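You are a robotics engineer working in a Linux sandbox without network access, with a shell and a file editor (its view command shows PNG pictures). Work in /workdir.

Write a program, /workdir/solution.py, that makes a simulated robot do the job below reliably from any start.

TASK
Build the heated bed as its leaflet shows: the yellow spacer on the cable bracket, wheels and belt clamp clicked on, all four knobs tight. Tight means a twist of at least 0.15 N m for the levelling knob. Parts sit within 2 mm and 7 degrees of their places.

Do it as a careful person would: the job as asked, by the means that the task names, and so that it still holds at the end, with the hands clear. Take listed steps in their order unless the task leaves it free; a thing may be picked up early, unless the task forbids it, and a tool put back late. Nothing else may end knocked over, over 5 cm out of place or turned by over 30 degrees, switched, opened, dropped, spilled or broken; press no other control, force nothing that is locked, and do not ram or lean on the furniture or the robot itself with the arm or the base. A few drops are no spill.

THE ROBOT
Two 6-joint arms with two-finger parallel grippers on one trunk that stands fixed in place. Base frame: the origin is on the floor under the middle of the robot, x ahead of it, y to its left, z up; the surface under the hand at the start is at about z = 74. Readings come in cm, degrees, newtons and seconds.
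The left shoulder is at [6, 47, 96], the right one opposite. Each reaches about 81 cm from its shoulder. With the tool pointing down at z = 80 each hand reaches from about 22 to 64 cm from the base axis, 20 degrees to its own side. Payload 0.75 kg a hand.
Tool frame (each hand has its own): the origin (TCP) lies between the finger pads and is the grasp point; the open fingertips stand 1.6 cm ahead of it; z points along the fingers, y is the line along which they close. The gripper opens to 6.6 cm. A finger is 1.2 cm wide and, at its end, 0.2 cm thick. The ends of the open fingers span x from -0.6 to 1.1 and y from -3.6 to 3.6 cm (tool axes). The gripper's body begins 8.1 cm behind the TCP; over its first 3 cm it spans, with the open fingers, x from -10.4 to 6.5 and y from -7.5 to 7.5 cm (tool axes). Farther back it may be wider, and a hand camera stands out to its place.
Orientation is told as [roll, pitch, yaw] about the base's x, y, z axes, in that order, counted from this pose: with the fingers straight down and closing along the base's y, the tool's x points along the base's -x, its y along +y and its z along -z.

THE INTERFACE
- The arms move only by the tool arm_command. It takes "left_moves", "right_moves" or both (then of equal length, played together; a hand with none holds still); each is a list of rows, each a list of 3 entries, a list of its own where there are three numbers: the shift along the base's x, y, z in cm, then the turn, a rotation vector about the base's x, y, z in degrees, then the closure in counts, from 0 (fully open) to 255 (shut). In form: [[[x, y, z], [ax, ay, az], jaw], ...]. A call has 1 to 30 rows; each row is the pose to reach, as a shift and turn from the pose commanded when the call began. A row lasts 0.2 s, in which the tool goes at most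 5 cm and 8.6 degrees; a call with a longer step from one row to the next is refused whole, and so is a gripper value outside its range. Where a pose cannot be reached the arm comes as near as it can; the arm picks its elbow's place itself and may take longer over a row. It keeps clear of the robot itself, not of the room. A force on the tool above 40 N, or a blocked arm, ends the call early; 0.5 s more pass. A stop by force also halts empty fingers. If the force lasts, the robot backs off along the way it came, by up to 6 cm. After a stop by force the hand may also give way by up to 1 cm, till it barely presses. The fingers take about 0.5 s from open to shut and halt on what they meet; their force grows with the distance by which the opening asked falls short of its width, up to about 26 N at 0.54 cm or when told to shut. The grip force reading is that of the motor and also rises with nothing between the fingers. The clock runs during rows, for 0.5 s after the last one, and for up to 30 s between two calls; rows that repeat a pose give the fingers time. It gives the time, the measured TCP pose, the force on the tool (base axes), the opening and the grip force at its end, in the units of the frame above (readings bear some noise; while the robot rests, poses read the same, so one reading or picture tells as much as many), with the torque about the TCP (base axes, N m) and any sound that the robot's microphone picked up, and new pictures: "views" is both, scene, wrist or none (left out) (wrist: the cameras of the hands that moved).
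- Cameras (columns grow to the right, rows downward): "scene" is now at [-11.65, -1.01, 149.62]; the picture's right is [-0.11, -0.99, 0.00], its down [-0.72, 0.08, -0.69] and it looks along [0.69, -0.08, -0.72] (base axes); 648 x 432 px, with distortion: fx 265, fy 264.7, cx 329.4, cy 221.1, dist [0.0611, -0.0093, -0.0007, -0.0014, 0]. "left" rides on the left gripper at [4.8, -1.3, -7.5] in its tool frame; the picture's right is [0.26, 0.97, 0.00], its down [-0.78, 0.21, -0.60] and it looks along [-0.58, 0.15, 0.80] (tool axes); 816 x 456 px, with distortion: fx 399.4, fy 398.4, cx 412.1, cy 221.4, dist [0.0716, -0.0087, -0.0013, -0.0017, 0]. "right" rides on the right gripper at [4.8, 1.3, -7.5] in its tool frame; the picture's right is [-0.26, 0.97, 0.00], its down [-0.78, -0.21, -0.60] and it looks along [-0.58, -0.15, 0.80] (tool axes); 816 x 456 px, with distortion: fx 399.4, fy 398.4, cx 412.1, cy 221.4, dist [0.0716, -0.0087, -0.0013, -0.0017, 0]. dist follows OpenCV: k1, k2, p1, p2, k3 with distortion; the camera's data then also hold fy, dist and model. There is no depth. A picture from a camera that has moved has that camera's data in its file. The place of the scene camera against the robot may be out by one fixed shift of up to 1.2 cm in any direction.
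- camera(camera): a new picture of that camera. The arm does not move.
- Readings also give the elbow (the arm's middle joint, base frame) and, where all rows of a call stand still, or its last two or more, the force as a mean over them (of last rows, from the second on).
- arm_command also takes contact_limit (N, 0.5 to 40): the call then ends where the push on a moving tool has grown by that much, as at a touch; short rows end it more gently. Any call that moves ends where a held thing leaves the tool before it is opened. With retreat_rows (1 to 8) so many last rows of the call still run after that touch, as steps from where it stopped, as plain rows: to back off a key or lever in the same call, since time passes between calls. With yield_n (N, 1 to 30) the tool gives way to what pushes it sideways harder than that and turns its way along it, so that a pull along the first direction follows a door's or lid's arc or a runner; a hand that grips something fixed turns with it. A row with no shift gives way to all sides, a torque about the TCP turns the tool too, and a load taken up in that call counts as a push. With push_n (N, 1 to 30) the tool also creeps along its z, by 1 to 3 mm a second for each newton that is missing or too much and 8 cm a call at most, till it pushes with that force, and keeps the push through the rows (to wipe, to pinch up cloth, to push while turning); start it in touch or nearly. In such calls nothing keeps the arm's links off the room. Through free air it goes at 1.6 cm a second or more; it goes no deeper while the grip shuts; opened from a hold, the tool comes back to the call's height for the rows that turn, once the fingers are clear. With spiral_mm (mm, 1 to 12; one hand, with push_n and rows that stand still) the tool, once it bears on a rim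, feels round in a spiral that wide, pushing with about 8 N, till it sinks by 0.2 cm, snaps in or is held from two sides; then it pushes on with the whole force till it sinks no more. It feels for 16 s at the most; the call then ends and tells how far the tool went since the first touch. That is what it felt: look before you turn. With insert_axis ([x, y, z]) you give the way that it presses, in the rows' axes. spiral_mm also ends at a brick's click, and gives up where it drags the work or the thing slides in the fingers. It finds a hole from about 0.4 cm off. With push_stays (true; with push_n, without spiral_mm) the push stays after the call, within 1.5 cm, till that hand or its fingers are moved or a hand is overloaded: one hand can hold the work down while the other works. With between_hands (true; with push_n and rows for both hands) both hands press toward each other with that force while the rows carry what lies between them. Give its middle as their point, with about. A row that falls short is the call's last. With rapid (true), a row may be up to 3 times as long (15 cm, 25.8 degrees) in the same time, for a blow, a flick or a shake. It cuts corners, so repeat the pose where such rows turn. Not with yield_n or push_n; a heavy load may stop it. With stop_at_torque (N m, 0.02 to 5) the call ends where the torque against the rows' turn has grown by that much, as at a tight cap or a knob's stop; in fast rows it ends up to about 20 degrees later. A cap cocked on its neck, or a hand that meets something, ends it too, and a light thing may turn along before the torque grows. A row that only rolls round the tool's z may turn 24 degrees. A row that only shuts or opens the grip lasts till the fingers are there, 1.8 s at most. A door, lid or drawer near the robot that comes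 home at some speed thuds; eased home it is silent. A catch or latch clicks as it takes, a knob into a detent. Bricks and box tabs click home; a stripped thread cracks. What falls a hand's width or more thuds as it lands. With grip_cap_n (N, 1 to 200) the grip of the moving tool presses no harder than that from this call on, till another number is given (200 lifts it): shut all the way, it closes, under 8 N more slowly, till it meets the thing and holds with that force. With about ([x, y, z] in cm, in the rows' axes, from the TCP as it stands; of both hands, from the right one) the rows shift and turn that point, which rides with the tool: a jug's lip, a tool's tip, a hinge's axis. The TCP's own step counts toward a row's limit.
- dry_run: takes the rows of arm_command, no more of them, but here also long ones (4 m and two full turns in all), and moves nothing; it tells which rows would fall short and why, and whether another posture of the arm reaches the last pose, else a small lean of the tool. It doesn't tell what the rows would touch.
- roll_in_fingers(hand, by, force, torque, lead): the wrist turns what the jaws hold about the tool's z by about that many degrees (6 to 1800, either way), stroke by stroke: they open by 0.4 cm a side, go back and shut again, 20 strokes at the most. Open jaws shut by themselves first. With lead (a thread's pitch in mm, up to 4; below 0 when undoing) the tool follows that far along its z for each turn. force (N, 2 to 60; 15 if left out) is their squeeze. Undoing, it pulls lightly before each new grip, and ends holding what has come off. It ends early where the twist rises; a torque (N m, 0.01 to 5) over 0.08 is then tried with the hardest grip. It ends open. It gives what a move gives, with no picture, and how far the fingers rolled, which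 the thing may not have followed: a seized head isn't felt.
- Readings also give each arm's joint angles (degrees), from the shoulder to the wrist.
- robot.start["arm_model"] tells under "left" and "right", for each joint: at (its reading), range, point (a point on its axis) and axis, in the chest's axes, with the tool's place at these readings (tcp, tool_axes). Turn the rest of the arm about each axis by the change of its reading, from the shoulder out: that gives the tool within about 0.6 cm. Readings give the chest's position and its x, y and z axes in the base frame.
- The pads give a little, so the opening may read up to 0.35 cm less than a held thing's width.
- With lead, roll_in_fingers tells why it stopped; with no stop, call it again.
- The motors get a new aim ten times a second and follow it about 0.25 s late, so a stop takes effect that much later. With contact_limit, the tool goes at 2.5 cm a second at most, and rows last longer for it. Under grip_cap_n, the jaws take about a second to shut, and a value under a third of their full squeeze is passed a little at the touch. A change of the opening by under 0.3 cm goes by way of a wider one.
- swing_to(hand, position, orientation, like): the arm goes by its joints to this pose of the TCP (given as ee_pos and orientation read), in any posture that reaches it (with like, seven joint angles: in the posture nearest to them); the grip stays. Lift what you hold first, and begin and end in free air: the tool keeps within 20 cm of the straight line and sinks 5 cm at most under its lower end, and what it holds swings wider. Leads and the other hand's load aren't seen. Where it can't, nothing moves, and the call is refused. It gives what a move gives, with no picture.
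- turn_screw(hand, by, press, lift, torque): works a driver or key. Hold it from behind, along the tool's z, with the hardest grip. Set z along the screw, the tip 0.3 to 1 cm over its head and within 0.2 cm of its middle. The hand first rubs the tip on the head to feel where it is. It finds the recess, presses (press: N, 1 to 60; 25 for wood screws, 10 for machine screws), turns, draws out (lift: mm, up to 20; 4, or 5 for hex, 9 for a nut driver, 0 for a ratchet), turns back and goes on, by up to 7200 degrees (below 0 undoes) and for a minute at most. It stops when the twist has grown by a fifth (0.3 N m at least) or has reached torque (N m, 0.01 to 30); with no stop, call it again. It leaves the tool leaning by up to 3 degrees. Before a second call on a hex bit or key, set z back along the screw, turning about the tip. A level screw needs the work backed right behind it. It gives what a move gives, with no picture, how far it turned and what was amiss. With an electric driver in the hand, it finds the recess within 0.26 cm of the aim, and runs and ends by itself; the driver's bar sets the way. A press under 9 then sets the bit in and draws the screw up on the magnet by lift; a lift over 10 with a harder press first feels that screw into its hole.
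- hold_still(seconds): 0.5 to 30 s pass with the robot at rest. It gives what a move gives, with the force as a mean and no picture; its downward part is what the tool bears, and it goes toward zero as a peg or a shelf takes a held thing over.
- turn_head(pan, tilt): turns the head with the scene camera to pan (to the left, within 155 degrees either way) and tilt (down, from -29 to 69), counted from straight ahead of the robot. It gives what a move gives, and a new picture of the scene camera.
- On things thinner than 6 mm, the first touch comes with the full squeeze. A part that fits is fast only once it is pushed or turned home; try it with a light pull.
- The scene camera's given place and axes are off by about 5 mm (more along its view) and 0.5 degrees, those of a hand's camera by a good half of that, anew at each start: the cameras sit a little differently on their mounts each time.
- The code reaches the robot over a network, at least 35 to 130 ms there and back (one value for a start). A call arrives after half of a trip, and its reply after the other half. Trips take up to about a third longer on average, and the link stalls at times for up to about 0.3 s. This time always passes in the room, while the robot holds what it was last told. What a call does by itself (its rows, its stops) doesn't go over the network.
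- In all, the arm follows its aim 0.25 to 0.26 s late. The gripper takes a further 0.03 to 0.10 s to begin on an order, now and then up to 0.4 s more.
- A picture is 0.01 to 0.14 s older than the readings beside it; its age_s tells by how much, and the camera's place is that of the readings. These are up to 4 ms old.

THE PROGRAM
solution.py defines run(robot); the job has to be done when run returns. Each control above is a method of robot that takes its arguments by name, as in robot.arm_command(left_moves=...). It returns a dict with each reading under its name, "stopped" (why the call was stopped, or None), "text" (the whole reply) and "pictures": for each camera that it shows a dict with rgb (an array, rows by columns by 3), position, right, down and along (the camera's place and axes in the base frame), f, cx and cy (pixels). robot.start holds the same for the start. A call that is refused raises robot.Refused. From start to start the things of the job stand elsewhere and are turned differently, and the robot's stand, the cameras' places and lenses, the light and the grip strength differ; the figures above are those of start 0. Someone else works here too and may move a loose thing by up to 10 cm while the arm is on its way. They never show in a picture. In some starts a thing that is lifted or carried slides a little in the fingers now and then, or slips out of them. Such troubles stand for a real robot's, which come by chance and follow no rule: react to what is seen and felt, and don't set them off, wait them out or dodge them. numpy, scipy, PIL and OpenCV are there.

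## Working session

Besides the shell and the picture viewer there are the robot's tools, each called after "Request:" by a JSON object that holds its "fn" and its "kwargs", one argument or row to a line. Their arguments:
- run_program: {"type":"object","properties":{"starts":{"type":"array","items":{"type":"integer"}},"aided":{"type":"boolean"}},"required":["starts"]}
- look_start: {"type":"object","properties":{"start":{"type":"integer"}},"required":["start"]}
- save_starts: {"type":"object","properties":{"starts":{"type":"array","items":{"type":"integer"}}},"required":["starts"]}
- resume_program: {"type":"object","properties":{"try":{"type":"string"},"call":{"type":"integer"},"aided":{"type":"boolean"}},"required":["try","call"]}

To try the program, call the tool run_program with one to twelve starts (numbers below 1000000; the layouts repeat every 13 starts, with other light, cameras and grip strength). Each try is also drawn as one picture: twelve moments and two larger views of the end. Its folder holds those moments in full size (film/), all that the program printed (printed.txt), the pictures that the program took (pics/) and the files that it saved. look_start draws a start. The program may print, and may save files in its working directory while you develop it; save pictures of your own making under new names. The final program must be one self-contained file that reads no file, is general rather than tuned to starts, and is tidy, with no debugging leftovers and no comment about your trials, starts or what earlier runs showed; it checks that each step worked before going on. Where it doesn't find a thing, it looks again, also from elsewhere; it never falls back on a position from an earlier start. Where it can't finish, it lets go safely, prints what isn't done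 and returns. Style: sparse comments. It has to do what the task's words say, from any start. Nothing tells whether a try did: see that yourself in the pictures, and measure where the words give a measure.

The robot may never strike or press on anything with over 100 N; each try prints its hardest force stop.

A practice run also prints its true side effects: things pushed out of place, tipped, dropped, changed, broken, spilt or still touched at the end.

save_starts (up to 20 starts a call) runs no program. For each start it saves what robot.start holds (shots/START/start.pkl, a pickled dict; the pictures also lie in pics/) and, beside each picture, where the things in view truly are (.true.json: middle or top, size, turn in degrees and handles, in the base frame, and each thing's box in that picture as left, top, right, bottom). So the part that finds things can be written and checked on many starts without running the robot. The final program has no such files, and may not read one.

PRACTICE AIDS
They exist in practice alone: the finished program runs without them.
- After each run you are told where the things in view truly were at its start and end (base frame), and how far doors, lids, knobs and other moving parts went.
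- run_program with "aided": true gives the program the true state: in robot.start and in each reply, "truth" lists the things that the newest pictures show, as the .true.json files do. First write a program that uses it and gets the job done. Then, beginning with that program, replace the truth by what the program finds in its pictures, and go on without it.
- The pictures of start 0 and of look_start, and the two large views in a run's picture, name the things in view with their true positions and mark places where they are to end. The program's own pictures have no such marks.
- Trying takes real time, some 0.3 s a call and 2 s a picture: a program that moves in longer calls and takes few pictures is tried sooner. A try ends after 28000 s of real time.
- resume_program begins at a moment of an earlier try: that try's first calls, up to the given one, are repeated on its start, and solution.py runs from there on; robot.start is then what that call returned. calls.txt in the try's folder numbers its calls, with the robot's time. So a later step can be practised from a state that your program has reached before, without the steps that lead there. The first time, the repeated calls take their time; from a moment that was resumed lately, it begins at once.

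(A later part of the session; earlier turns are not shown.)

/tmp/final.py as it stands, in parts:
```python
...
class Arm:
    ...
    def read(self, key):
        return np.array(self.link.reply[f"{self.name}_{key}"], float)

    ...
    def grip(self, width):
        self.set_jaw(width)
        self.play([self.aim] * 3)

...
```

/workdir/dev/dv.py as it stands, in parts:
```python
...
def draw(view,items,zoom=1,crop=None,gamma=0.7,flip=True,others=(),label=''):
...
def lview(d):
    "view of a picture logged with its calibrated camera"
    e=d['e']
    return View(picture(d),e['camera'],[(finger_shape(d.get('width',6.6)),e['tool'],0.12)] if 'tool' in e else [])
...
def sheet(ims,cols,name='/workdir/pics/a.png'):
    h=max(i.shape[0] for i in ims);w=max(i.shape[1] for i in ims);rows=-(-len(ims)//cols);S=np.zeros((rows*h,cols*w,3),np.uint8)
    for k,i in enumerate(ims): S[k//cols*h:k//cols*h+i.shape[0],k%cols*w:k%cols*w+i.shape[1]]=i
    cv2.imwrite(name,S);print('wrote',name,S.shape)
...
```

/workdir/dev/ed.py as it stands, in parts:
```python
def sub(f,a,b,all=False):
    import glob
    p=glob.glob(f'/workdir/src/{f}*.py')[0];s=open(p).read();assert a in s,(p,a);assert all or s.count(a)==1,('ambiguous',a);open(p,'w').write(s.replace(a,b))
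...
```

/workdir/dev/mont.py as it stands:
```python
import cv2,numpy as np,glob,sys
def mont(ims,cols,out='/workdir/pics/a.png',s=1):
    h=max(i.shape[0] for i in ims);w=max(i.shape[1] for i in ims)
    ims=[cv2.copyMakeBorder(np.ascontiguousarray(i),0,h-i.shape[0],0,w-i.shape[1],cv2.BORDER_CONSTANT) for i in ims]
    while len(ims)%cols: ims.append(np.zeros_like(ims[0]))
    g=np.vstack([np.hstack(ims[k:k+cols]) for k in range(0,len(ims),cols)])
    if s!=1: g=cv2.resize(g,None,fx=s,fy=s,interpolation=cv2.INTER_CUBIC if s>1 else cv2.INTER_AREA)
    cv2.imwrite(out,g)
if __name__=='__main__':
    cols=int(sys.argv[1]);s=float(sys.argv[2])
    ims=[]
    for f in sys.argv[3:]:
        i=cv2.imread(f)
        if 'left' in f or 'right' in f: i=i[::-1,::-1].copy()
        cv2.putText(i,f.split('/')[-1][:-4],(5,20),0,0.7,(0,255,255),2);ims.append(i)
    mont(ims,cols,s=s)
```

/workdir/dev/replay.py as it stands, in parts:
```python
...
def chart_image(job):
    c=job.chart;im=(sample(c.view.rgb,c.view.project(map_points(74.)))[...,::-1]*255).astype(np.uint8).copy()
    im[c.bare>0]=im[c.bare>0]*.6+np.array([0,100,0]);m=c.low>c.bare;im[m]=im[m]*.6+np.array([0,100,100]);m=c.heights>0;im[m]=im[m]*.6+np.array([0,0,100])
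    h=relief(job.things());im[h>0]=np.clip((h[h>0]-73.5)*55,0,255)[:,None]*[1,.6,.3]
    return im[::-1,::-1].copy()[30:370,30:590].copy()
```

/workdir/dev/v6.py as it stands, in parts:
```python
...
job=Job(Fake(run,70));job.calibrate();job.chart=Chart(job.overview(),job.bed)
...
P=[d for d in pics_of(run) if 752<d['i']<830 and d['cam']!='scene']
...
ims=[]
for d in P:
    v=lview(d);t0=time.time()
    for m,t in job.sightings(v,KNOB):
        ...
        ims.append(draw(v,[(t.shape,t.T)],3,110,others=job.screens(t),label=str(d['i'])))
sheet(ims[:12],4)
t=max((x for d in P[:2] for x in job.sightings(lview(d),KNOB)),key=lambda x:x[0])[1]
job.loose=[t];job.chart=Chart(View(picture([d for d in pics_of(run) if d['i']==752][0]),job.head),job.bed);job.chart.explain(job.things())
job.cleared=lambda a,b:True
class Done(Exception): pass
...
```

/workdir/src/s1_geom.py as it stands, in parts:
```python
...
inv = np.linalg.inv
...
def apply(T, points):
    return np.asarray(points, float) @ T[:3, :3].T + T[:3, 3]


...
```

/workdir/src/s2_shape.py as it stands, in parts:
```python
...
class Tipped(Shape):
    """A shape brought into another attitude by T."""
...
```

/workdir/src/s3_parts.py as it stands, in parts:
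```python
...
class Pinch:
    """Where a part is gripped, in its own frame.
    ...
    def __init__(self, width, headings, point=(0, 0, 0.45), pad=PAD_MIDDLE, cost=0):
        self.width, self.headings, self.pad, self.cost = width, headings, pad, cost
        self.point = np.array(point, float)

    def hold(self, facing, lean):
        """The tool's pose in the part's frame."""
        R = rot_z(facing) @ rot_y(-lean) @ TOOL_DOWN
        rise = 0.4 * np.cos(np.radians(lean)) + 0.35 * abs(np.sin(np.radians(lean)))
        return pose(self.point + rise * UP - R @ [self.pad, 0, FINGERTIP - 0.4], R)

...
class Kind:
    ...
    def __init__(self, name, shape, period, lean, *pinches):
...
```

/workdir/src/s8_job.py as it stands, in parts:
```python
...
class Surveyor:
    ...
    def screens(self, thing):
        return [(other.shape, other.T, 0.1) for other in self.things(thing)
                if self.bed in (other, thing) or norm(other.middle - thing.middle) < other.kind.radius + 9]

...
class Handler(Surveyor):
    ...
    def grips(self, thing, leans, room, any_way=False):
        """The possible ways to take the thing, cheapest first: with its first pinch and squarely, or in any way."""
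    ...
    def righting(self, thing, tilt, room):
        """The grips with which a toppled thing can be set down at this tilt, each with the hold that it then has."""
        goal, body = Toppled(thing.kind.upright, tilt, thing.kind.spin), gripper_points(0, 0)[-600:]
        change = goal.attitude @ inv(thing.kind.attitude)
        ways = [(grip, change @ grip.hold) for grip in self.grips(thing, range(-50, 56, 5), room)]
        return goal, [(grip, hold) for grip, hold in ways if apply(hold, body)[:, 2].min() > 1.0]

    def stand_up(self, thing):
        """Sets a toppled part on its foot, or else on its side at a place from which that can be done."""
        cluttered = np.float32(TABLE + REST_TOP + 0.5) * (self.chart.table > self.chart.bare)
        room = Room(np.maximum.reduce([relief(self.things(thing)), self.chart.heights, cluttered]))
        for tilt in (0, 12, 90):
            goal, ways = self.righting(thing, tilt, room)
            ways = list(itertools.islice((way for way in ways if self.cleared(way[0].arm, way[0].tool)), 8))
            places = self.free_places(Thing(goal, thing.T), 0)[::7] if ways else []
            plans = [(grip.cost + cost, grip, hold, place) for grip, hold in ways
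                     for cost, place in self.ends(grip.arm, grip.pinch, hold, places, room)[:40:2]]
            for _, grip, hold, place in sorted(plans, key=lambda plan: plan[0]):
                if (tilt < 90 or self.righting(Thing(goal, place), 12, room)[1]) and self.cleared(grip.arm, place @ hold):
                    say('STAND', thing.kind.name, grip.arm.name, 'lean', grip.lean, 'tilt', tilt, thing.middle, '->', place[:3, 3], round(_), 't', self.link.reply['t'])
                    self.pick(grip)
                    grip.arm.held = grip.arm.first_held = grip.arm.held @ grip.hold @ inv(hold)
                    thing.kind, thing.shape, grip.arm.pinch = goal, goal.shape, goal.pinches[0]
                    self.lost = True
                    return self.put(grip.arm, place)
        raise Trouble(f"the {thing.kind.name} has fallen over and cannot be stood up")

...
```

```bash
cd /workdir; cat src/s7_world.py; sed -n 150,215p src/s3_parts.py
```

```text
# ---------------------------------------------------------------- the table

CELL, MAP_CORNER, MAP_SIZE = 0.2, np.array([10.0, -65.0]), (400, 650)
TRAIL = 24.0


def cells(points):
    index = np.rint((np.asarray(points)[..., :2] - MAP_CORNER) / CELL).astype(np.int32)
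    return np.clip(index, 0, np.array(MAP_SIZE, np.int32) - 1)


def on_map(layer, points):
    index = cells(points)
    return layer[index[..., 0], index[..., 1]]


def grown(layer, margin):
    size = 2 * int(round(margin / CELL)) + 1
    return cv2.dilate(layer, cv2.getStructuringElement(cv2.MORPH_ELLIPSE, (size, size)))


def bridged(layer, margin):
    return 1 - grown(1 - grown(layer, margin), margin)


def relief(things):
    """The height of the things over each cell of the table, 0 where there is none."""
    heights = np.zeros(MAP_SIZE, np.float32)
    solids = [apply(thing.T, corners) for thing in things for corners in thing.shape.corners]
    for corners in sorted(solids, key=lambda c: c[:, 2].max()):
        cv2.fillConvexPoly(heights, cv2.convexHull(cells(corners)[:, ::-1].copy()), float(corners[:, 2].max()))
    return heights


class Thing:
    def __init__(self, kind, T, shape=None):
        self.kind, self.T, self.shape = kind, T, shape or kind.shape

    @property
    def middle(self):
        return apply(self.T, self.kind.middle)


class Room:
    """Tells how well a gripper fits between the things."""

    MARGINS = (0.2, 0.5, 1.0)

    def __init__(self, heights):
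        self.layers = [grown(heights, margin) for margin in self.MARGINS]

    def space(self, points):
        """0 where the points would hit something, up to 3 where they stay well clear."""
        return sum(bool(np.all(points[:, 2] > on_map(layer, points) + 0.08)) for layer in self.layers)


class Grip:
    """A way to take a thing; hold is the tool's pose in the thing's frame, once the fingers have turned it square."""

    def __init__(self, arm, thing, pinch, facing, lean, skew):
        self.arm, self.thing, self.pinch, self.lean, self.skew = arm, thing, pinch, lean, skew
        self.approach, self.hold = pinch.hold(facing + skew, lean), pinch.hold(facing, lean)
        self.cost = pinch.cost + abs(lean) + abs(skew) / 2

    @property
    def tool(self):
        return self.thing.T @ self.approach


class Seat:
    """A part's place on the bed, and how far above it the part first meets its peg."""

    def __init__(self, name, kind, T, entry):
        self.name, self.kind, self.T, self.entry = name, kind, T, entry
        self.part, self.fast, self.yaw = None, False, 0.0
        self.turned, self.idle_twists = 0.0, [0.12]

    def twist(self, arm):
        """The torque on the part, beyond what the wrist needed while the part ran freely."""
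        return abs(arm.read("wrist_torque")[2]) - np.median(self.idle_twists)

    def turns(self):
        period = self.kind.period or 15
        return [self.T @ flat(0, 0, 0, yaw) for yaw in range(0, 360, period)]


def leaflet_steps():
    def on_screw(name, kind, k, z):
        return Seat(name, kind, flat(*SCREWS[k], z), SCREW_TOP - z)

    return [
        [on_screw("the bracket", BRACKET, 0, PLATE_TOP)],
        [on_screw("the yellow spacer", SHORT_SPACER, 0, DECK - SHORT_SPACER.height)]
        + [on_screw(f"orange spacer {k}", TALL_SPACER, k, PLATE_TOP) for k in (1, 2, 3)],
        [Seat("the carriage", CARRIAGE, flat(0, 0, DECK), SCREW_TOP - DECK)],
        [Seat(f"wheel {k + 1}", WHEEL, flat(*STUDS[k], DECK + STUD_SHOULDER), STUD_TOP - STUD_SHOULDER)
         for k in range(4)],
        [Seat("the belt clamp", CLAMP, flat(0, 0, DECK + CARRIAGE_TOP), PIN_TOP - CARRIAGE_TOP)],
        [on_screw(f"knob {k + 1}", KNOB, k, DECK + CARRIAGE_TOP) for k in range(4)],
    ]


def assembly(seats):
    shape = PLATE
    for seat in seats:
        if seat.fast:
            shape = shape.joined(seat.kind.shape, seat.T @ flat(0, 0, 0, seat.yaw))
    return shape


# ---------------------------------------------------------------- finding things

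def map_points(z):
    return np.dstack([*(MAP_CORNER[:, None, None] + CELL * np.indices(MAP_SIZE)), np.full(MAP_SIZE, z)])


def shadow(view, things):
    """The cells of the table that the things hide from the view."""
    layer = np.zeros(MAP_SIZE, np.uint8)
    for thing in things:
        for corners in thing.shape.corners:
            outline = cells(view.cast(view.project(apply(thing.T, corners)), TABLE))
            cv2.fillConvexPoly(layer, cv2.convexHull(outline[:, ::-1].copy()), 1)
    return layer


def hull_of(layer):
    return cv2.fillConvexPoly(np.zeros_like(layer), cv2.convexHull(cv2.findNonZero(layer)), 1)


def depth_in(layer):
    return cv2.distanceTransform(np.uint8(layer), cv2.DIST_L2, 5) * CELL


class Chart:
    """What the head camera tells of the table: where it is bare, and how high the other things on it may be."""

    def __init__(self, view, bed):
        self.view = view
        pixels = view.project(map_points(TABLE))
        rough = sample(norm(view.slope(1.0), axis=3).sum(axis=2), pixels) > 4.5
        smooth = np.uint8(depth_in(~rough & view.within(pixels)) > 0.3)
        count, labels = cv2.connectedComponents(smooth, connectivity=4)
        plate = shadow(view, [bed])
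        votes = np.bincount(labels[(grown(plate, 3.0) > grown(plate, 1.5)) & (smooth > 0)], minlength=count)
        table = np.uint8(votes[labels] > 0.06 * votes.sum())
        lab = sample(view.lab, pixels)
        alike = norm((lab - np.median(lab[table > 0], axis=0)) / [12, 4, 4], axis=2) < 1
        x, y, width, height = cv2.boundingRect(table)
        table[y:y + height, x:x + width] |= (smooth & alike)[y:y + height, x:x + width]
        self.seen_bare = grown(table, 0.5)
        self.table = hull_of(self.seen_bare)
        self.wood = np.uint8(sample(view.tint(WOOD), pixels) > 0.4)
        self.explain([bed])

    def explain(self, things):
        """Takes the known things off the chart. Under the carriage there may be the table or the wooden rest."""
        table = self.table
        level = shadow(self.view, [thing for thing in things if thing.kind is not CARRIAGE])
        carriage = shadow(self.view, [thing for thing in things if thing.kind is CARRIAGE])
        wood = self.wood & ~grown(level, 0.8)
        self.bare = bridged(self.seen_bare | grown(level, 1.4), 0.4) & table & ~wood
        self.maybe_bare = self.bare | (grown(carriage, 1.4) & table & ~wood)
        self.low = bridged(self.maybe_bare | (grown(np.uint8(depth_in(wood | carriage) > 1.6), 3.6) & table), 1.0)
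        depth = depth_in((self.low | wood) == 0) * (map_points(0)[..., 0] > 45)
        self.heights = np.float32(TABLE + 1.8 * depth) * grown(np.uint8(depth > 4.5), 3.6)
        self.area = grown(table, 4.0) * (depth < 7.0) * (shoulder_distance(map_points(0)) < FARTHEST)


def patches(view, kind):
    """The middle and the size, in pixels, of each patch that has about the colour of such a part."""
    if kind.shape.colour:
        mask = view.tint(kind.shape.colour) > 0.5
    else:
        light = np.uint8(2.5 * view.lab[..., 0])
        around = cv2.medianBlur(light, 71).astype(np.float32)
        mask = (light < 0.62 * around) | (light > np.maximum(2.2 * around, around + 60))
    for outline in cv2.findContours(np.uint8(mask), cv2.RETR_CCOMP, cv2.CHAIN_APPROX_NONE)[0]:
        moments = cv2.moments(cv2.convexHull(outline))
        if moments["m00"] > 30:
            yield np.array([moments["m10"], moments["m01"]]) / moments["m00"], moments["m00"]


def colour_share(view, thing, others):
    """How much of the thing, where the view shows it, has its colour."""
    inner = np.vstack([(corners + 1.5 * corners.mean(axis=0)) / 2.5 for corners in thing.shape.corners])
    inner = apply(thing.T, inner)
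    inner = inner[view.shows(inner, others)]
    return float(np.mean(sample(view.tint(thing.shape.colour), view.project(inner)[None]) > 0.4)) if len(inner) else 0.0


def carriage_guesses(view, area):
    """Poses at which the view shows a cross of one colour, shaped like the carriage, among other colours."""
    spots = map_points(TABLE + 1.5)
    pixels = view.project(spots)
    lab = sample(view.lab, pixels) / np.float32([12, 3, 3])
    lab[~view.within(pixels)] = 1e3
    inside = [(r, r, 0) for r in np.linspace(4, 8.3, 6)] + [(3.6, 0, 0), (0, 3.6, 0)]
    outside = [(r + d, r - d, 0) for r in np.linspace(6.2, 8.6, 4) for d in (-1.7, 1.7)] + [(7, 0, 0), (0, 7, 0)]
    spots = spots[::3, ::3][(area * view.within(pixels))[::3, ::3] > 0]
    own = on_map(cv2.blur(lab, (21, 21)), spots)[:, None]

    def alike(points, yaw):
        colours = on_map(lab, spots[:, None] + points @ rot_z(yaw).T)
        return np.exp(-np.square(colours - own).sum(axis=2)).mean(axis=1)

    arms = np.reshape([alike(inside, yaw) - alike(outside, yaw) for yaw in range(0, 360, 5)], (4, 18, -1))
    scores, guesses = (arms.mean(axis=0) + arms.min(axis=0)) / 2, []
    for k in np.argsort(-scores.max(axis=0))[:300]:
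        if scores[:, k].max() > 0.25 and all(norm((spots[k] - T[:3, 3])[:2]) > 4 for T in guesses):
            guesses.append(flat(*spots[k, :2], TABLE + 1, 5 * scores[:, k].argmax()))
            say('   guess', spots[k], scores[:, k].max())
    return guesses[:3]


def footprint(*things):
    return np.uint8(relief(things) > 0)


def trailed(T, screw, shifts):
    """Rows of x, y and yaw at which the plate ends when one screw is pulled straight by each of the shifts."""
    pin = apply(T, (*screw, 0))[:2]
    tail = T[:2, 3] - pin
    before = np.radians(wrap(heading(tail) - np.degrees(np.arctan2(-shifts[:, 1], -shifts[:, 0]))))
    swing = 2 * np.arctan(np.tan(before / 2) * np.exp(-norm(shifts, axis=1) / TRAIL)) - before
    middle = complex(*pin) + shifts @ [1, 1j] + complex(*tail) * np.exp(1j * swing)
    return np.c_[middle.real, middle.imag, yaw_of(T) + np.degrees(swing)]

    The fingertips come to the point, the tool faces one of the headings, and the part lies at pad on the tool's x.
    """

    def __init__(self, width, headings, point=(0, 0, 0.45), pad=PAD_MIDDLE, cost=0):
        self.width, self.headings, self.pad, self.cost = width, headings, pad, cost
        self.point = np.array(point, float)

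    def hold(self, facing, lean):
        """The tool's pose in the part's frame."""
        R = rot_z(facing) @ rot_y(-lean) @ TOOL_DOWN
        rise = 0.4 * np.cos(np.radians(lean)) + 0.35 * abs(np.sin(np.radians(lean)))
        return pose(self.point + rise * UP - R @ [self.pad, 0, FINGERTIP - 0.4], R)

    def opening(self, skew=0):
        return min(OPEN, self.width + 1.8 + abs(skew) / 30)


class Kind:
    """A sort of part. It looks the same after a turn by the period (0: any turn).

    It is mounted with its first pinch, by a tool that leans by no more than the given angle.
    """

    def __init__(self, name, shape, period, lean, *pinches):
        self.name, self.shape, self.period, self.lean, self.pinches = name, shape, period, lean, pinches
        self.corners = np.vstack(shape.corners)
        self.height = self.corners[:, 2].max()
        self.middle = (self.corners.min(axis=0) + self.corners.max(axis=0)) / 2
        self.radius = norm((self.corners - self.middle)[:, :2], axis=1).max()
        self.upright = self


class Toppled(Kind):
    """A sort of part as it lies after a spin about its own axis and a tilt about y; it is pinched along y."""

    def __init__(self, kind, tilt, spin):
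        R = rot_y(tilt) @ rot_z(spin)
        corners = kind.corners @ R.T
        self.attitude, self.spin = pose(-np.r_[(R @ kind.middle)[:2], corners[:, 2].min()], R), spin
        x, y, z = apply(self.attitude, (0, 0, 0.9))
        pinch = Pinch(np.ptp(corners[:, 1]), (0, 180), (x, y, max(z - 0.5, 0.4)))
        super().__init__(kind.name, Tipped(kind.shape, self.attitude), 360, 0, pinch)
        self.upright = kind


PLATE = plate_shape()
ALL_ROUND = range(0, 360, 15)
BRACKET = Kind("bracket", bracket_shape(), 360, 25,
               Pinch(2.2, (90, 270), (2.7, 3.3, 0.45)), Pinch(2.6, (0, 180), (1.8, 3.5, 0.5), cost=3))
SHORT_SPACER = Kind("yellow spacer", spacer_shape(1.5, (47, 0.6)), 0, 15, Pinch(1.6, ALL_ROUND))
TALL_SPACER = Kind("orange spacer", spacer_shape(1.8, (16, 0.6)), 0, 15, Pinch(1.6, ALL_ROUND))
CARRIAGE = Kind("carriage", carriage_shape(), 180, 10, Pinch(2.5, (0, 180), (0, 0, CARRIAGE_TOP + 0.15)))
WHEEL = Kind("wheel", wheel_shape(), 0, 15, Pinch(2.35, ALL_ROUND, (0, 0, 0.35)))
CLAMP = Kind("belt clamp", clamp_shape(), 180, 15, Pinch(1.4, (90, 270)), Pinch(3.6, (0, 180), cost=3))
KNOB = Kind("knob", knob_shape(), 30, 0, Pinch(4.65, range(15, 360, 30), pad=0.05))
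SCREW = Kind("screw", screw_shape(), 0, 20, Pinch(0.4, ALL_ROUND, (0, 0, SCREW_TOP - 0.7)))
KINDS = (BRACKET, SHORT_SPACER, TALL_SPACER, CARRIAGE, WHEEL, CLAMP, KNOB)

# The tilts and spins at which a fallen part may come to rest.
FALLEN = {SHORT_SPACER: [(90, 0)], TALL_SPACER: [(90, 0)], WHEEL: [(30, 0), (60, 0), (90, 0)],
          CLAMP: [(90, 0), (90, 90), (180, 0)], KNOB: list(itertools.product((25, 55, 90, 125, 155, 180), (0, 15)))}
```

```bash
cd /workdir; sed -n 268,277p src/s8_job.py; cat src/s5_arm.py | sed -n 1,274p
```

```text
    AIMS = [*[(-0.06, 0)] * 3, (-0.16, 0), (0.04, 0), (-0.06, 0.11), (-0.06, -0.11), *circle((-0.06, 0), 0.2, 7)]

    def rate(self, arm, tool, points, room, slack=0.0):
        """The cost of a tool pose, or None where it is out of reach or hits something."""
        if not (arm.reaches(tool, REACH - 0.3 + slack) and arm.reaches(shifted(tool, 6 * UP), REACH + 0.4 + slack)):
            return None
        points = apply(tool, points) + slack * UP
        space = room.space(points) if points[-600:, 2].min() > TABLE + 1 else 0
        q = arm.solve(tool)
        strain = np.interp(stretch(arm.side, tool), (57, 58.2, 60), (0, 3, 30))


# ---------------------------------------------------------------- arms

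class Trouble(Exception):
    pass


class Link:
    """The robot, its latest readings, and how many snaps it has heard."""

    def __init__(self, robot):
        self.robot, self.reply, self.snaps = robot, robot.start, 0

    def call(self, name, **arguments):
        try:
            reply = getattr(self.robot, name)(**arguments)
        except self.robot.Refused as refusal:
            raise Trouble(f"{name} was refused: {refusal}") from None
        self.reply = {**self.reply, **reply}
        self.snaps += any(sound in str(reply.get("heard")) for sound in ("snap", "click"))
        return reply


class Arm:
    """Works in true poses: the calibration links them to the motors' readings, the lag model to the commands."""

    FRICTION = np.array([0.22, 0.78, 0.5, 0.1, 0.12, 0.25])
    SOFTNESS = np.array([0, 0.00216, 0.00252, 0.055, 0.0155, 0])
    LOW = TABLE + 3.5
    LOWEST = np.array([-170, -100, 20, -120, 8, -168])
    HIGHEST = np.array([170, 69.5, 172, 120, 122, 168])

    def __init__(self, link, name):
        self.link, self.name, self.side = link, name, 1 if name == "right" else -1
        self.stated_mount = inv(self.reading()) @ stated_pose(link.robot.start["pictures"][name])
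        self.calibrate(np.zeros(15))
        self.doubt = 0.5
        self.load = self.held = self.first_held = self.pinch = None
        self.way, self.creep = np.ones(6), self.FRICTION.copy()
        self.learnt, self.habits = np.zeros((2, 6)), np.zeros((2, 6))
        self.aim = forward(self.side, self.motors() - self.sag(self.motors()))
        if norm(difference(self.aim, pose(R=TOOL_DOWN))[3:]) < 1.0:
            self.aim[:3, :3] = TOOL_DOWN
        self.jaw = 0

    def calibrate(self, values):
        self.calibration = values
        self.offsets, self.base = values[:6], pose(values[12:15])
        self.mount = nudged(self.stated_mount, values[6:12])

    def read(self, key):
        return np.array(self.link.reply[f"{self.name}_{key}"], float)

    def reading(self):
        R = Rotation.from_euler("xyz", self.read("orientation"), degrees=True).as_matrix()
        return pose(self.read("ee_pos"), R @ TOOL_DOWN)

    def motors(self):
        return joints(self.side, self.reading())

    def tool_at(self, q):
        return self.base @ forward(self.side, q + self.offsets)

    @property
    def tool(self):
        return self.tool_at(self.motors())

    @property
    def width(self):
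        return float(self.read("width"))

    @property
    def holding(self):
        return bool(self.load) and self.width > 0.6 * self.pinch.width

    def solve(self, T):
        q = joints(self.side, inv(self.base) @ T) - self.offsets
        q[5] = wrap(q[5])
        return q

    def reaches(self, T, limit=REACH):
        q = self.solve(T)
        return (stretch(self.side, inv(self.base) @ T) < limit
                and bool(np.all((q > self.LOWEST) & (q < self.HIGHEST))))

    def posed(self, point, roll=0.0, lean=0.0):
        """Tool at the point, leaning away from the shoulder, rolled from where the camera is on the near side."""
        return pose(point, rot_z(heading(point - shoulder(self.side))) @ rot_y(-lean) @ rot_z(roll) @ TOOL_DOWN)

    def sag(self, q):
        T, points, axes = chain(self.side, q)
        weights = np.where(np.arange(6)[:, None] < 3, points[3], T[:3, 3])
        levers = (axes * np.cross(weights - points, -UP)).sum(axis=1)
        return levers * [0, 0.026, 0.025, 0.035, 0.016, 0]

    def lag(self, q, way):
        """How far the joints stay from their command while they slide this way."""
        return self.sag(q) - self.FRICTION * way + self.learnt[(way > 0).astype(int), np.arange(6)]

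    def rows(self, commands):
        """Joint commands as poses that are no further apart than a row may go."""
        last, poses = joints(self.side, self.aim), []
        for q in commands:
            step = difference(forward(self.side, q), forward(self.side, last))
            count = int(max(norm(step[:3]) / 4.3, norm(step[3:]) / 7.8)) + 1
            poses += [forward(self.side, last + (q - last) * (k + 1) / count) for k in range(count)]
            last = q
        return poses

    def relative(self, poses):
        steps = [difference(T, self.aim) for T in poses]
        return [[step[:3].tolist(), step[3:].tolist(), int(self.jaw)] for step in steps]

    def play(self, poses, **options):
        """Runs one call; returns whether it ended at the torque asked for. Any other stop is trouble."""
        reply = self.link.call("arm_command", **{f"{self.name}_moves": self.relative(poses)}, **options)
        self.aim = poses[-1]
        stopped = reply["stopped"] or ("out of reach" in reply["text"] and "a pose was out of reach")
        if stopped:
            q = self.motors()
            self.aim = forward(self.side, q - self.sag(q))
            if not ("stop_at_torque" in options and "torque" in stopped):
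                raise Trouble(f"the {self.name} arm stopped: {stopped}")
        return bool(stopped)

    def send(self, commands):
        poses = self.rows(commands)
        for k in range(0, len(poses), 28):
            self.play(poses[k:k + 28])

    def roll(self, angle, step, **options):
        """Turns the wrist alone; clockwise, seen from above, for a positive angle."""
        count = max(1, int(np.ceil(abs(angle) / step)))
        return self.play([self.aim @ flat(0, 0, 0, angle * (k + 1) / count) for k in range(count)], **options)

    def push(self, shift, step):
        """Shifts the command, which the tool follows as far as nothing holds it."""
        count = int(norm(shift) / step) + 1
        poses = [shifted(self.aim, shift * (k + 1) / count) for k in range(count)]
        self.send([joints(self.side, T) for T in poses + poses[-1:]])

    def line(self, start, end, step):
        """Joint poses on a straight line; the wrist rolls evenly."""
        A, B = self.tool_at(start), self.tool_at(end)
        count = int(max(norm(B[:3, 3] - A[:3, 3]) / step, np.abs(end - start)[3:].max() / 7.0)) + 1
        path = []
        for s in np.arange(1, count + 1) / count:
            axis = unit(A[:3, 2] * (1 - s) + B[:3, 2] * s)
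            q = self.solve(pose(A[:3, 3] * (1 - s) + B[:3, 3] * s, onto(A[:3, 2], axis) @ A[:3, :3]))
            q[5] = start[5] * (1 - s) + end[5] * s
            path.append(q)
        return path

    def plan(self, targets, step):
        """Commands that take the tool through the targets, and the way each joint slides last."""
        last, way = self.motors(), self.way.copy()
        turned, commands = last.copy(), []
        for target in targets:
            end = self.solve(target)
            for q in self.line(last, end, step):
                way = np.where((q - turned) * way < -0.12, -way, way)
                turned = np.where((q - turned) * way > 0, q, turned)
                commands.append(q - self.lag(q, way))
            last = end
        return commands, way

    def move(self, *targets, step=3.5, rest=1, free=True):
        commands, self.way = self.plan(targets, step)
        before = self.motors()
        self.send(commands + commands[-1:] * rest)
        error = self.motors() - self.solve(targets[-1])
        slid = free * (np.abs(self.motors() - before) > 2.0)
        self.learnt[(self.way > 0).astype(int), np.arange(6)] += 0.3 * np.clip(error, -0.5, 0.5) * slid

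    def lift(self, height):
        self.move(shifted(self.tool, height * UP), step=1.0, rest=0, free=False)

    def land(self, T, trim, shaken, sink=0.0, rise=2.5):
        """Comes down on T, always in the same manner, so that friction acts alike each time.

        Near the table, where the elbow would hardly move, the stroke slants outward. The shaken joints, which
        the stroke doesn't move, are first slid into place from one side.
        """
        q = self.solve(T)
        low = T[2, 3] < self.LOW
        back = UP - 0.22 * low * unit((T[:3, 3] - shoulder(self.side)) * [1, 1, 0])
        self.way = np.array([1.0, 1, -1 if low else 1, 1, -1, 1])
        end = forward(self.side, q + trim - self.lag(q, self.way * [0, 1, 1, 1, 1, 1]))
        heights = [*np.arange(rise, 0.2 - sink, -0.5), -sink]
        top, *stroke = [joints(self.side, shifted(end, z * back)) for z in heights]
        shake = 1.4 * shaken * np.array([1, 0, 0, 1, 0, 1])
        before = [top, top - shake, top - shake, top - shake / 2, top, top] if shake.any() else [top] * 3
        self.send(before + stroke + stroke[-1:])

    def correction(self, T, point, tolerance):
        """How many tolerances a point of the tool is off, and the change of the fewest joints that mends that."""
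        _, points, axes = chain(self.side, self.motors() + self.offsets)
        miss = difference(self.tool @ pose(point), T @ pose(point)) / tolerance
        rates = np.c_[np.radians(np.cross(axes, apply(self.tool, point) - points)), axes].T / tolerance[:, None]
        for more in ([], [3], [5], [3, 5], [0, 3, 5]):
            used, change = [1, 2, 4, *more], np.zeros(6)
            normal = rates[:, used].T @ rates[:, used] + 0.3 * np.eye(len(used))
            change[used] = np.linalg.solve(normal, -rates[:, used].T @ miss)
            if norm(miss + rates @ change) < 0.7:
                break
        return norm(miss), change

    def settle(self, T, point, tolerance, tries=5, trim=None, landed=False):
        """Lands on T until the point is within the tolerance; returns the joints' trim, to be given next time."""
        fresh, habit = trim is None, self.habits[int(T[2, 3] < self.LOW)]
        shaken, trim = np.array([0, 0, 0, 1, 0, 1]) * (not landed), habit.copy() if fresh else trim
        for attempt in range(tries):
            if attempt or not landed:
                self.land(T, trim, shaken)
            miss, change = self.correction(T, point, np.asarray(tolerance))
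            if fresh and not attempt:
                habit += 0.4 * np.clip(change, -0.4, 0.4) * [0, 1, 1, 0, 1, 0]
            say('   land', difference(self.tool @ pose(point), T @ pose(point)), round(miss, 1), change)
            if miss < 1 or attempt == tries - 1:
                break
            shaken, trim = change != 0, trim + (0.8 if attempt < 2 else 0.5) * change
        return trim

    def steady(self):
        """After a landing, raises the command to where friction holds nothing, so that the tool won't creep."""
        self.send([joints(self.side, self.aim) - self.creep * [0, 1, 1, 0, 0, 0]])

    def unload(self):
        """Lifts by the shoulder alone, which takes the weight off before the tool can drag anything sideways."""
        self.send([joints(self.side, self.aim) - [0, angle, 0, 0, 0, 0] for angle in (1.5, 3, 3)])

    def press(self, start, force):
        """Bears straight down with about this force on what the tool touches under the joint command start."""
        T, points, axes = chain(self.side, self.motors())
        give = self.SOFTNESS * (axes * np.cross(T[:3, 3] - points, -UP)).sum(axis=1)
        now = joints(self.side, self.aim)
        self.send([now + (start + force * give - now) * s for s in (0.25, 0.5, 0.75, 1, 1, 1)])

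    def set_jaw(self, width):
        self.jaw = int(round(255 * np.clip(1 - width / OPEN, 0, 1)))

    def grip(self, width):
        self.set_jaw(width)
        self.play([self.aim] * 3)

    def allowed(self, T):
        """Whether the arm can come down to T without meeting the robot itself."""
        path = [shifted(T, max(2.0, CRUISE - T[2, 3]) * UP), shifted(T, (-1.3, 0, 2.5)), shifted(T, (-1.0, 0, -0.5))]
        commands = self.line(self.motors(), self.solve(path[0]), 12.0)[1::3] + [self.solve(P) for P in path]
        poses = [forward(self.side, q - self.sag(q)) for q in commands]
        return "fall short" not in self.link.call("dry_run", **{f"{self.name}_moves": self.relative(poses)})["text"]

    def travel(self, T):
        """Goes to T over everything that lies on the table."""
        ends = [self.tool, T]
        far = norm((ends[0] - T)[:2, 3]) > 1.0 or norm(difference(*ends)[3:]) > 10
        self.move(*[shifted(P, (CRUISE - P[2, 3]) * UP) for P in ends if far and P[2, 3] < CRUISE], T)

    def look(self):
        picture = self.link.call("camera", camera=self.name)["pictures"][self.name]
        if self.load:
            self.load.T = self.tool @ self.held
        return View(picture, self.tool @ self.mount, [(finger_shape(self.width), self.tool, self.doubt)])

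    def viewing(self, point, distance, roll=0.0, lean=0.0, above=0.15):
        """A reachable tool pose from which the camera sees the point ahead of the fingers."""
        sight = self.mount[:3, 3] + distance * unit(self.mount[:3, 2] - above * self.mount[:3, 1])
        for more in range(0, 60, 3):
            T = self.posed(np.asarray(point, float), roll, lean + more)
            T = shifted(T, -T[:3, :3] @ sight)
            if self.reaches(T):
                return T
        return None
```

```bash
cd /workdir; cat dev/replay.py | head -70; cat dev/harness.py; cat dev/w.py dev/build.sh dev/x1.py; grep -n "def gripper_points" -A22 src/*.py
```

```text
"Replays a logged try offline up to call n; returns the Job."
from dv import *
class Stop(BaseException): pass
class Fake:
    class Refused(Exception): pass
    def __init__(s,run,n):
        s.dir=f'/workdir/runs/{run}';s.L=pickle.load(open(s.dir+'/log.pkl','rb'));s.k=0;s.n=n
        S=int(run.split('start')[1]);f=s.dir+'/start.pkl';s.start=pickle.load(open(f if os.path.exists(f) else f'/workdir/shots/{S}/start.pkl','rb'))
    def __getattr__(s,name):
        def f(**kw):
            if s.k>=s.n: raise Stop
            e=s.L[s.k];assert e['name']==name,(s.k,e['name'],name);s.k+=1
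            return {**e['r'],'pictures':{c:{**p,'rgb':cv2.imread(f'{s.dir}/p{s.k-1:03d}_{c}.png')[:,:,::-1]} for c,p in e['pics'].items()}}
        return f
def replay(run,n,cls=None):
    job=(cls or Job)(Fake(run,n))
    try: job.build()
    except Stop: pass
    return job
def chart_image(job):
    c=job.chart;im=(sample(c.view.rgb,c.view.project(map_points(74.)))[...,::-1]*255).astype(np.uint8).copy()
    im[c.bare>0]=im[c.bare>0]*.6+np.array([0,100,0]);m=c.low>c.bare;im[m]=im[m]*.6+np.array([0,100,100]);m=c.heights>0;im[m]=im[m]*.6+np.array([0,0,100])
    h=relief(job.things());im[h>0]=np.clip((h[h>0]-73.5)*55,0,255)[:,None]*[1,.6,.3]
    return im[::-1,::-1].copy()[30:370,30:590].copy()


# ---- dev harness
_run=run
import pickle,time,json
np.set_printoptions(suppress=True,precision=2,linewidth=200)
LOG=[]
def say(*a): print(f'[{len(LOG)}]',*a,file=open('out.txt','a'))
class Logged:
    def __init__(s,robot): s.r=robot;s.start=robot.start;s.Refused=robot.Refused
    def __getattr__(s,name):
        def f(**kw):
            r=getattr(s.r,name)(**kw)
            LOG.append(dict(name=name,kw=kw,r={k:v for k,v in r.items() if k!='pictures'},pics={c:{k:v for k,v in p.items() if k!='rgb'} for c,p in r.get('pictures',{}).items()}))
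            if r.get('stopped'): say('STOPPED',name,str(r['stopped'])[:110])
            for c,p in r.get('pictures',{}).items(): cv2.imwrite(f'p{len(LOG)-1:03d}_{c}.png',p['rgb'][:,:,::-1])
            return r
        return f
_look=Arm.look
def _look2(self):
    v=_look(self);LOG[-1].update(camera=v.camera,tool=self.tool,calibration=self.calibration.copy(),mount=self.mount);return v
Arm.look=_look2
def save(): pickle.dump(LOG,open('log.pkl','wb'))
def extra(reply):
    return ' | '.join(l for l in reply['text'].split('\n') if not l.startswith(('left_','right_','chest','head pan','t:','left joints','right joints')))
def truth_of(link,name): return [t for t in link.reply.get('truth',[]) if name in t['name']]
def state(arm,tag,T=None):
    say(tag,'t',arm.link.reply['t'],'tool',arm.tool[:3,3],'' if T is None else f'err {difference(arm.tool,T)}','F',arm.read('force'),'T',arm.read('wrist_torque'),'w',arm.width,extra(arm.link.reply))
def run(robot):
    pickle.dump(robot.start,open('start.pkl','wb'))
    try: main(Logged(robot))
    finally: save()
_search=search
def search(view,shape,starts,shifts,blur,prior,mean=None,others=()):
    f=_search(view,shape,starts,shifts,blur,prior,mean,others)
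    if hasattr(view,'n'): LOG[view.n].setdefault('fits',[]).append((f.T,f.match,f.count)+tuple(a.astype(np.float32) for a in edges_in(view,shape,f.T,others)[2:4]))
    return f
def _look3(self):
    v=_look2(self);v.n=len(LOG)-1;return v
Arm.look=_look3
def main(robot): _run(robot)
#!/bin/bash
cd /workdir; cat src/s*.py dev/harness.py $(for f in "$@"; do echo dev/$f.py; done) > solution.py; python3 -m py_compile solution.py
def main(robot):
    BRACKET.pinches[2].cost=-60
    job=Job(robot);job.take_stock();job.lost=False
    b=[t for t in job.loose if t.kind is BRACKET]
    for k in range(2):
        try:
            say('TEST',k,b[0].middle,yaw_of(b[0].T));job.move_aside(b,grown(footprint(*b),3.0))
        except Trouble as e:
            say('TROUBLE',e);job.take_stock();b=[t for t in job.loose if t.kind is BRACKET]
    job.finish()
src/s3_parts.py:136:def gripper_points(closed, opened):
src/s3_parts.py-137-    """Points on the fingers as they go from one opening to the other, and on the gripper's body."""
src/s3_parts.py-138-    fingers = [(0.37 + u * (0.45 + back * (0.23 if u > 0 else 0.38)), sign * y, FINGERTIP - back)
src/s3_parts.py-139-               for back in np.r_[np.arange(0, 3, 0.3), np.arange(3, 8.5, 0.7)]
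src/s3_parts.py-140-               for u in np.linspace(-1, 1, 5) for sign in (1, -1)
src/s3_parts.py-141-               for y in np.linspace(closed / 2, opened / 2 + min(0.2 + 0.39 * back, 2.3), 6)]
src/s3_parts.py-142-    body = [(x, y, z) for x in np.linspace(-10.4, 6.5, 22) for y in np.linspace(-7.5, 7.5, 20)
src/s3_parts.py-143-            for z in (-8.1, -9.5, -11, -13) if z == -8.1 or x in (-10.4, 6.5) or abs(y) == 7.5]
src/s3_parts.py-144-    camera = [(x, y, -7.0) for x in (3.5, 4.5, 5.5, 6.5) for y in np.linspace(-3.5, 3.5, 9)]
src/s3_parts.py-145-    return np.array(fingers + body + camera)
src/s3_parts.py-146-
src/s3_parts.py-147-
src/s3_parts.py-148-class Pinch:
src/s3_parts.py-149-    """Where a part is gripped, in its own frame.
src/s3_parts.py-150-
src/s3_parts.py-151-    The fingertips come to the point, the tool faces one of the headings, and the part lies at pad on the tool's x.
src/s3_parts.py-152-    """
src/s3_parts.py-153-
src/s3_parts.py-154-    def __init__(self, width, headings, point=(0, 0, 0.45), pad=PAD_MIDDLE, cost=0):
src/s3_parts.py-155-        self.width, self.headings, self.pad, self.cost = width, headings, pad, cost
src/s3_parts.py-156-        self.point = np.array(point, float)
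src/s3_parts.py-157-
src/s3_parts.py-158-    def hold(self, facing, lean):
```

```bash
cd /workdir/dev; cat > v7.py <<'E'
exec(open('v6.py').read().split("job.cleared=")[0].replace("for d in P:\n","for d in P[:0]:\n").replace("sheet(ims[:12],4)",""))
pickle.dump((t.T,t.kind.attitude,t.kind.spin,job.bed.T),open('/tmp/t.pkl','wb'))
print(t.middle,inv(job.bed.T)@t.T, t.kind.pinches[0].point,t.kind.pinches[0].width)
room=job.room(t)
g=job.grips(t,range(-50,56,5),room);print(len(g),[(x.arm.name,x.lean,round(x.cost)) for x in g][:20])
job.loose=[t]
im=chart_image(job);cv2.imwrite('/tmp/c.png',cv2.resize(im,None,fx=2,fy=2,interpolation=cv2.INTER_NEAREST))
v=lview(P[0]);cv2.imwrite('/tmp/d.png',draw(v,[(t.shape,t.T)],3,110,others=job.screens(t)))
E
python3 v7.py; grep -n "def draw" -A14 dv.py; grep -n "def sheet" -A6 dv.py
```

```text
[36.205  4.503] -92.60647145019067
[44.601  0.559 76.678] [[-0.7    0.714  0.     3.561]
 [-0.714 -0.7    0.     8.569]
 [ 0.     0.     1.     0.3  ]
 [ 0.     0.     0.     1.   ]] [0.2   0.    1.878] 4.749793470834719
0 []
27:def draw(view,items,zoom=1,crop=None,gamma=0.7,flip=True,others=(),label=''):
28-    im=(255*view.rgb[:,:,::-1]**gamma).astype(np.uint8)
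29-    E=[edges_in(view,s,T,others) for s,T in items]
30-    x0=y0=0
31-    if crop is not None:
32-        if isinstance(crop,int):
33-            c=np.vstack([e[2] for e in E]) if sum(len(e[2]) for e in E) else np.array([[400,200]]);c=(c.min(0)+c.max(0))/2;crop=(int(c[0]-crop/2),int(c[1]-crop/2),crop,crop)
34-        x0,y0,w,h=crop;im=cv2.copyMakeBorder(im,600,600,600,600,cv2.BORDER_CONSTANT)[y0+600:y0+600+h,x0+600:x0+600+w]
35-    im=cv2.resize(im,None,fx=zoom,fy=zoom,interpolation=cv2.INTER_CUBIC)
36-    for e,col in zip(E,itertools.cycle([(0,255,0),(255,0,255),(0,255,255),(255,255,0)])):
37-        for p,n in zip(e[2],e[3]):
38-            q=(p-[x0,y0]+.5)*zoom-.5;t=n[::-1]*[1,-1]*1.5
39-            cv2.line(im,tuple(np.rint((q-t)*16).astype(int)),tuple(np.rint((q+t)*16).astype(int)),col,1,cv2.LINE_AA,4)
40-    im=im[::-1,::-1].copy() if flip else im
41-    if label: cv2.putText(im,label,(3,14),0,0.45,(0,255,255),1,cv2.LINE_AA)
50:def sheet(ims,cols,name='/workdir/pics/a.png'):
51-    h=max(i.shape[0] for i in ims);w=max(i.shape[1] for i in ims);rows=-(-len(ims)//cols);S=np.zeros((rows*h,cols*w,3),np.uint8)
52-    for k,i in enumerate(ims): S[k//cols*h:k//cols*h+i.shape[0],k%cols*w:k%cols*w+i.shape[1]]=i
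53-    cv2.imwrite(name,S);print('wrote',name,S.shape)
54-def mask_of(v,z=30):
55-    u,w=np.meshgrid(np.arange(v.size[0]),np.arange(v.size[1]));p=np.c_[(np.c_[u.ravel(),w.ravel()]-v.K[:2,2])/v.K[[0,1],[0,1]],np.ones(u.size)]*z
56-    return v.shows(apply(v.camera,p)).reshape(u.shape)
```

```bash
cd /workdir/dev; python3 -c "
import cv2,numpy as np
a=cv2.imread('/tmp/c.png');b=cv2.imread('/tmp/d.png');a=a[:,200:900]
S=np.zeros((680,700+330,3),np.uint8);S[:a.shape[0],:700]=a;S[:330,700:]=b
cv2.imwrite('/workdir/pics/a.png',S)"
```

```text
(no output)
```

View /workdir/pics/a.png

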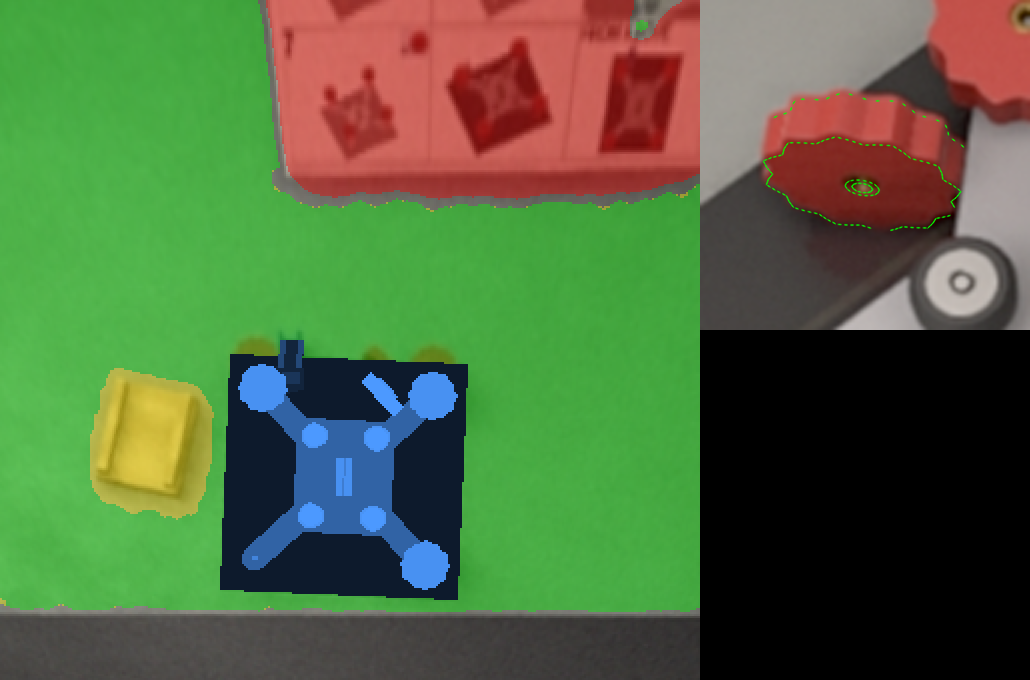

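```bash
cd /workdir/dev; cat ed.py; cat > /tmp/e.py <<'E'
from ed import *
sub('s3','''    """A sort of part as it lies after a spin about its own axis and a tilt about y; it is pinched along y."""''',
'''    """A sort of part as it lies after a spin about its own axis and a tilt about y."""''')
sub('s3','''        pinch = Pinch(np.ptp(corners[:, 1]), (0, 180), (x, y, max(z - 0.5, 0.4)))
        super().__init__(kind.name, Tipped(kind.shape, self.attitude), 360, 0, pinch)
''','''        length, width, height = np.ptp(corners, axis=0)
        super().__init__(kind.name, Tipped(kind.shape, self.attitude), 360, 0,
                         Pinch(width, (0, 180), (x, y, max(z - 0.5, 0.4))),
                         Pinch(length, (90, 270), (0, 0, max(height - 1.8, 0.4)), cost=5))
''')
sub('s8','''        ways = [(grip, change @ grip.hold) for grip in self.grips(thing, range(-50, 56, 5), room)]
        return goal, [(grip, hold) for grip, hold in ways if apply(hold, body)[:, 2].min() > 1.0]
''','''        ways = [(grip, change @ grip.hold) for grip in self.grips(thing, range(-50, 56, 5), room, any_way=True)]
        return goal, [(grip, hold) for grip, hold in ways
                      if abs(grip.skew) < 20 and abs(hold[2, 1]) < 0.2 and apply(hold, body)[:, 2].min() > 1.0]
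''')
sub('s8','''                    thing.kind, thing.shape, grip.arm.pinch = goal, goal.shape, goal.pinches[0]
                    self.lost = True
''','''                    grip.arm.pinch = goal.pinches[thing.kind.pinches.index(grip.pinch)]
                    thing.kind, thing.shape, self.lost = goal, goal.shape, True
''')
E
PYTHONPATH=. python3 /tmp/e.py; time python3 v6.py
```

```text
def sub(f,a,b,all=False):
    import glob
    p=glob.glob(f'/workdir/src/{f}*.py')[0];s=open(p).read();assert a in s,(p,a);assert all or s.count(a)==1,('ambiguous',a);open(p,'w').write(s.replace(a,b))
def between(f,a,b,new):
    import glob
    p=glob.glob(f'/workdir/src/{f}*.py')[0];s=open(p).read();i=s.index(a);j=s.index(b,i) if b else len(s);open(p,'w').write(s[:i]+new+s[j:])
[36.205  4.503] -92.60647145019067
754 0.68 [44.6   0.56 76.68] 133 tilt 90 2.2
787 0.64 [44.44  0.29 76.65] 134 tilt 90 2.0
818 0.66 [44.72  0.63 76.68] 133 tilt 90 2.0
wrote /workdir/pics/a.png (330, 1320, 3)
1.7714343070983887
real	0m28.929s
user	0m28.937s
sys	0m0.504s
```

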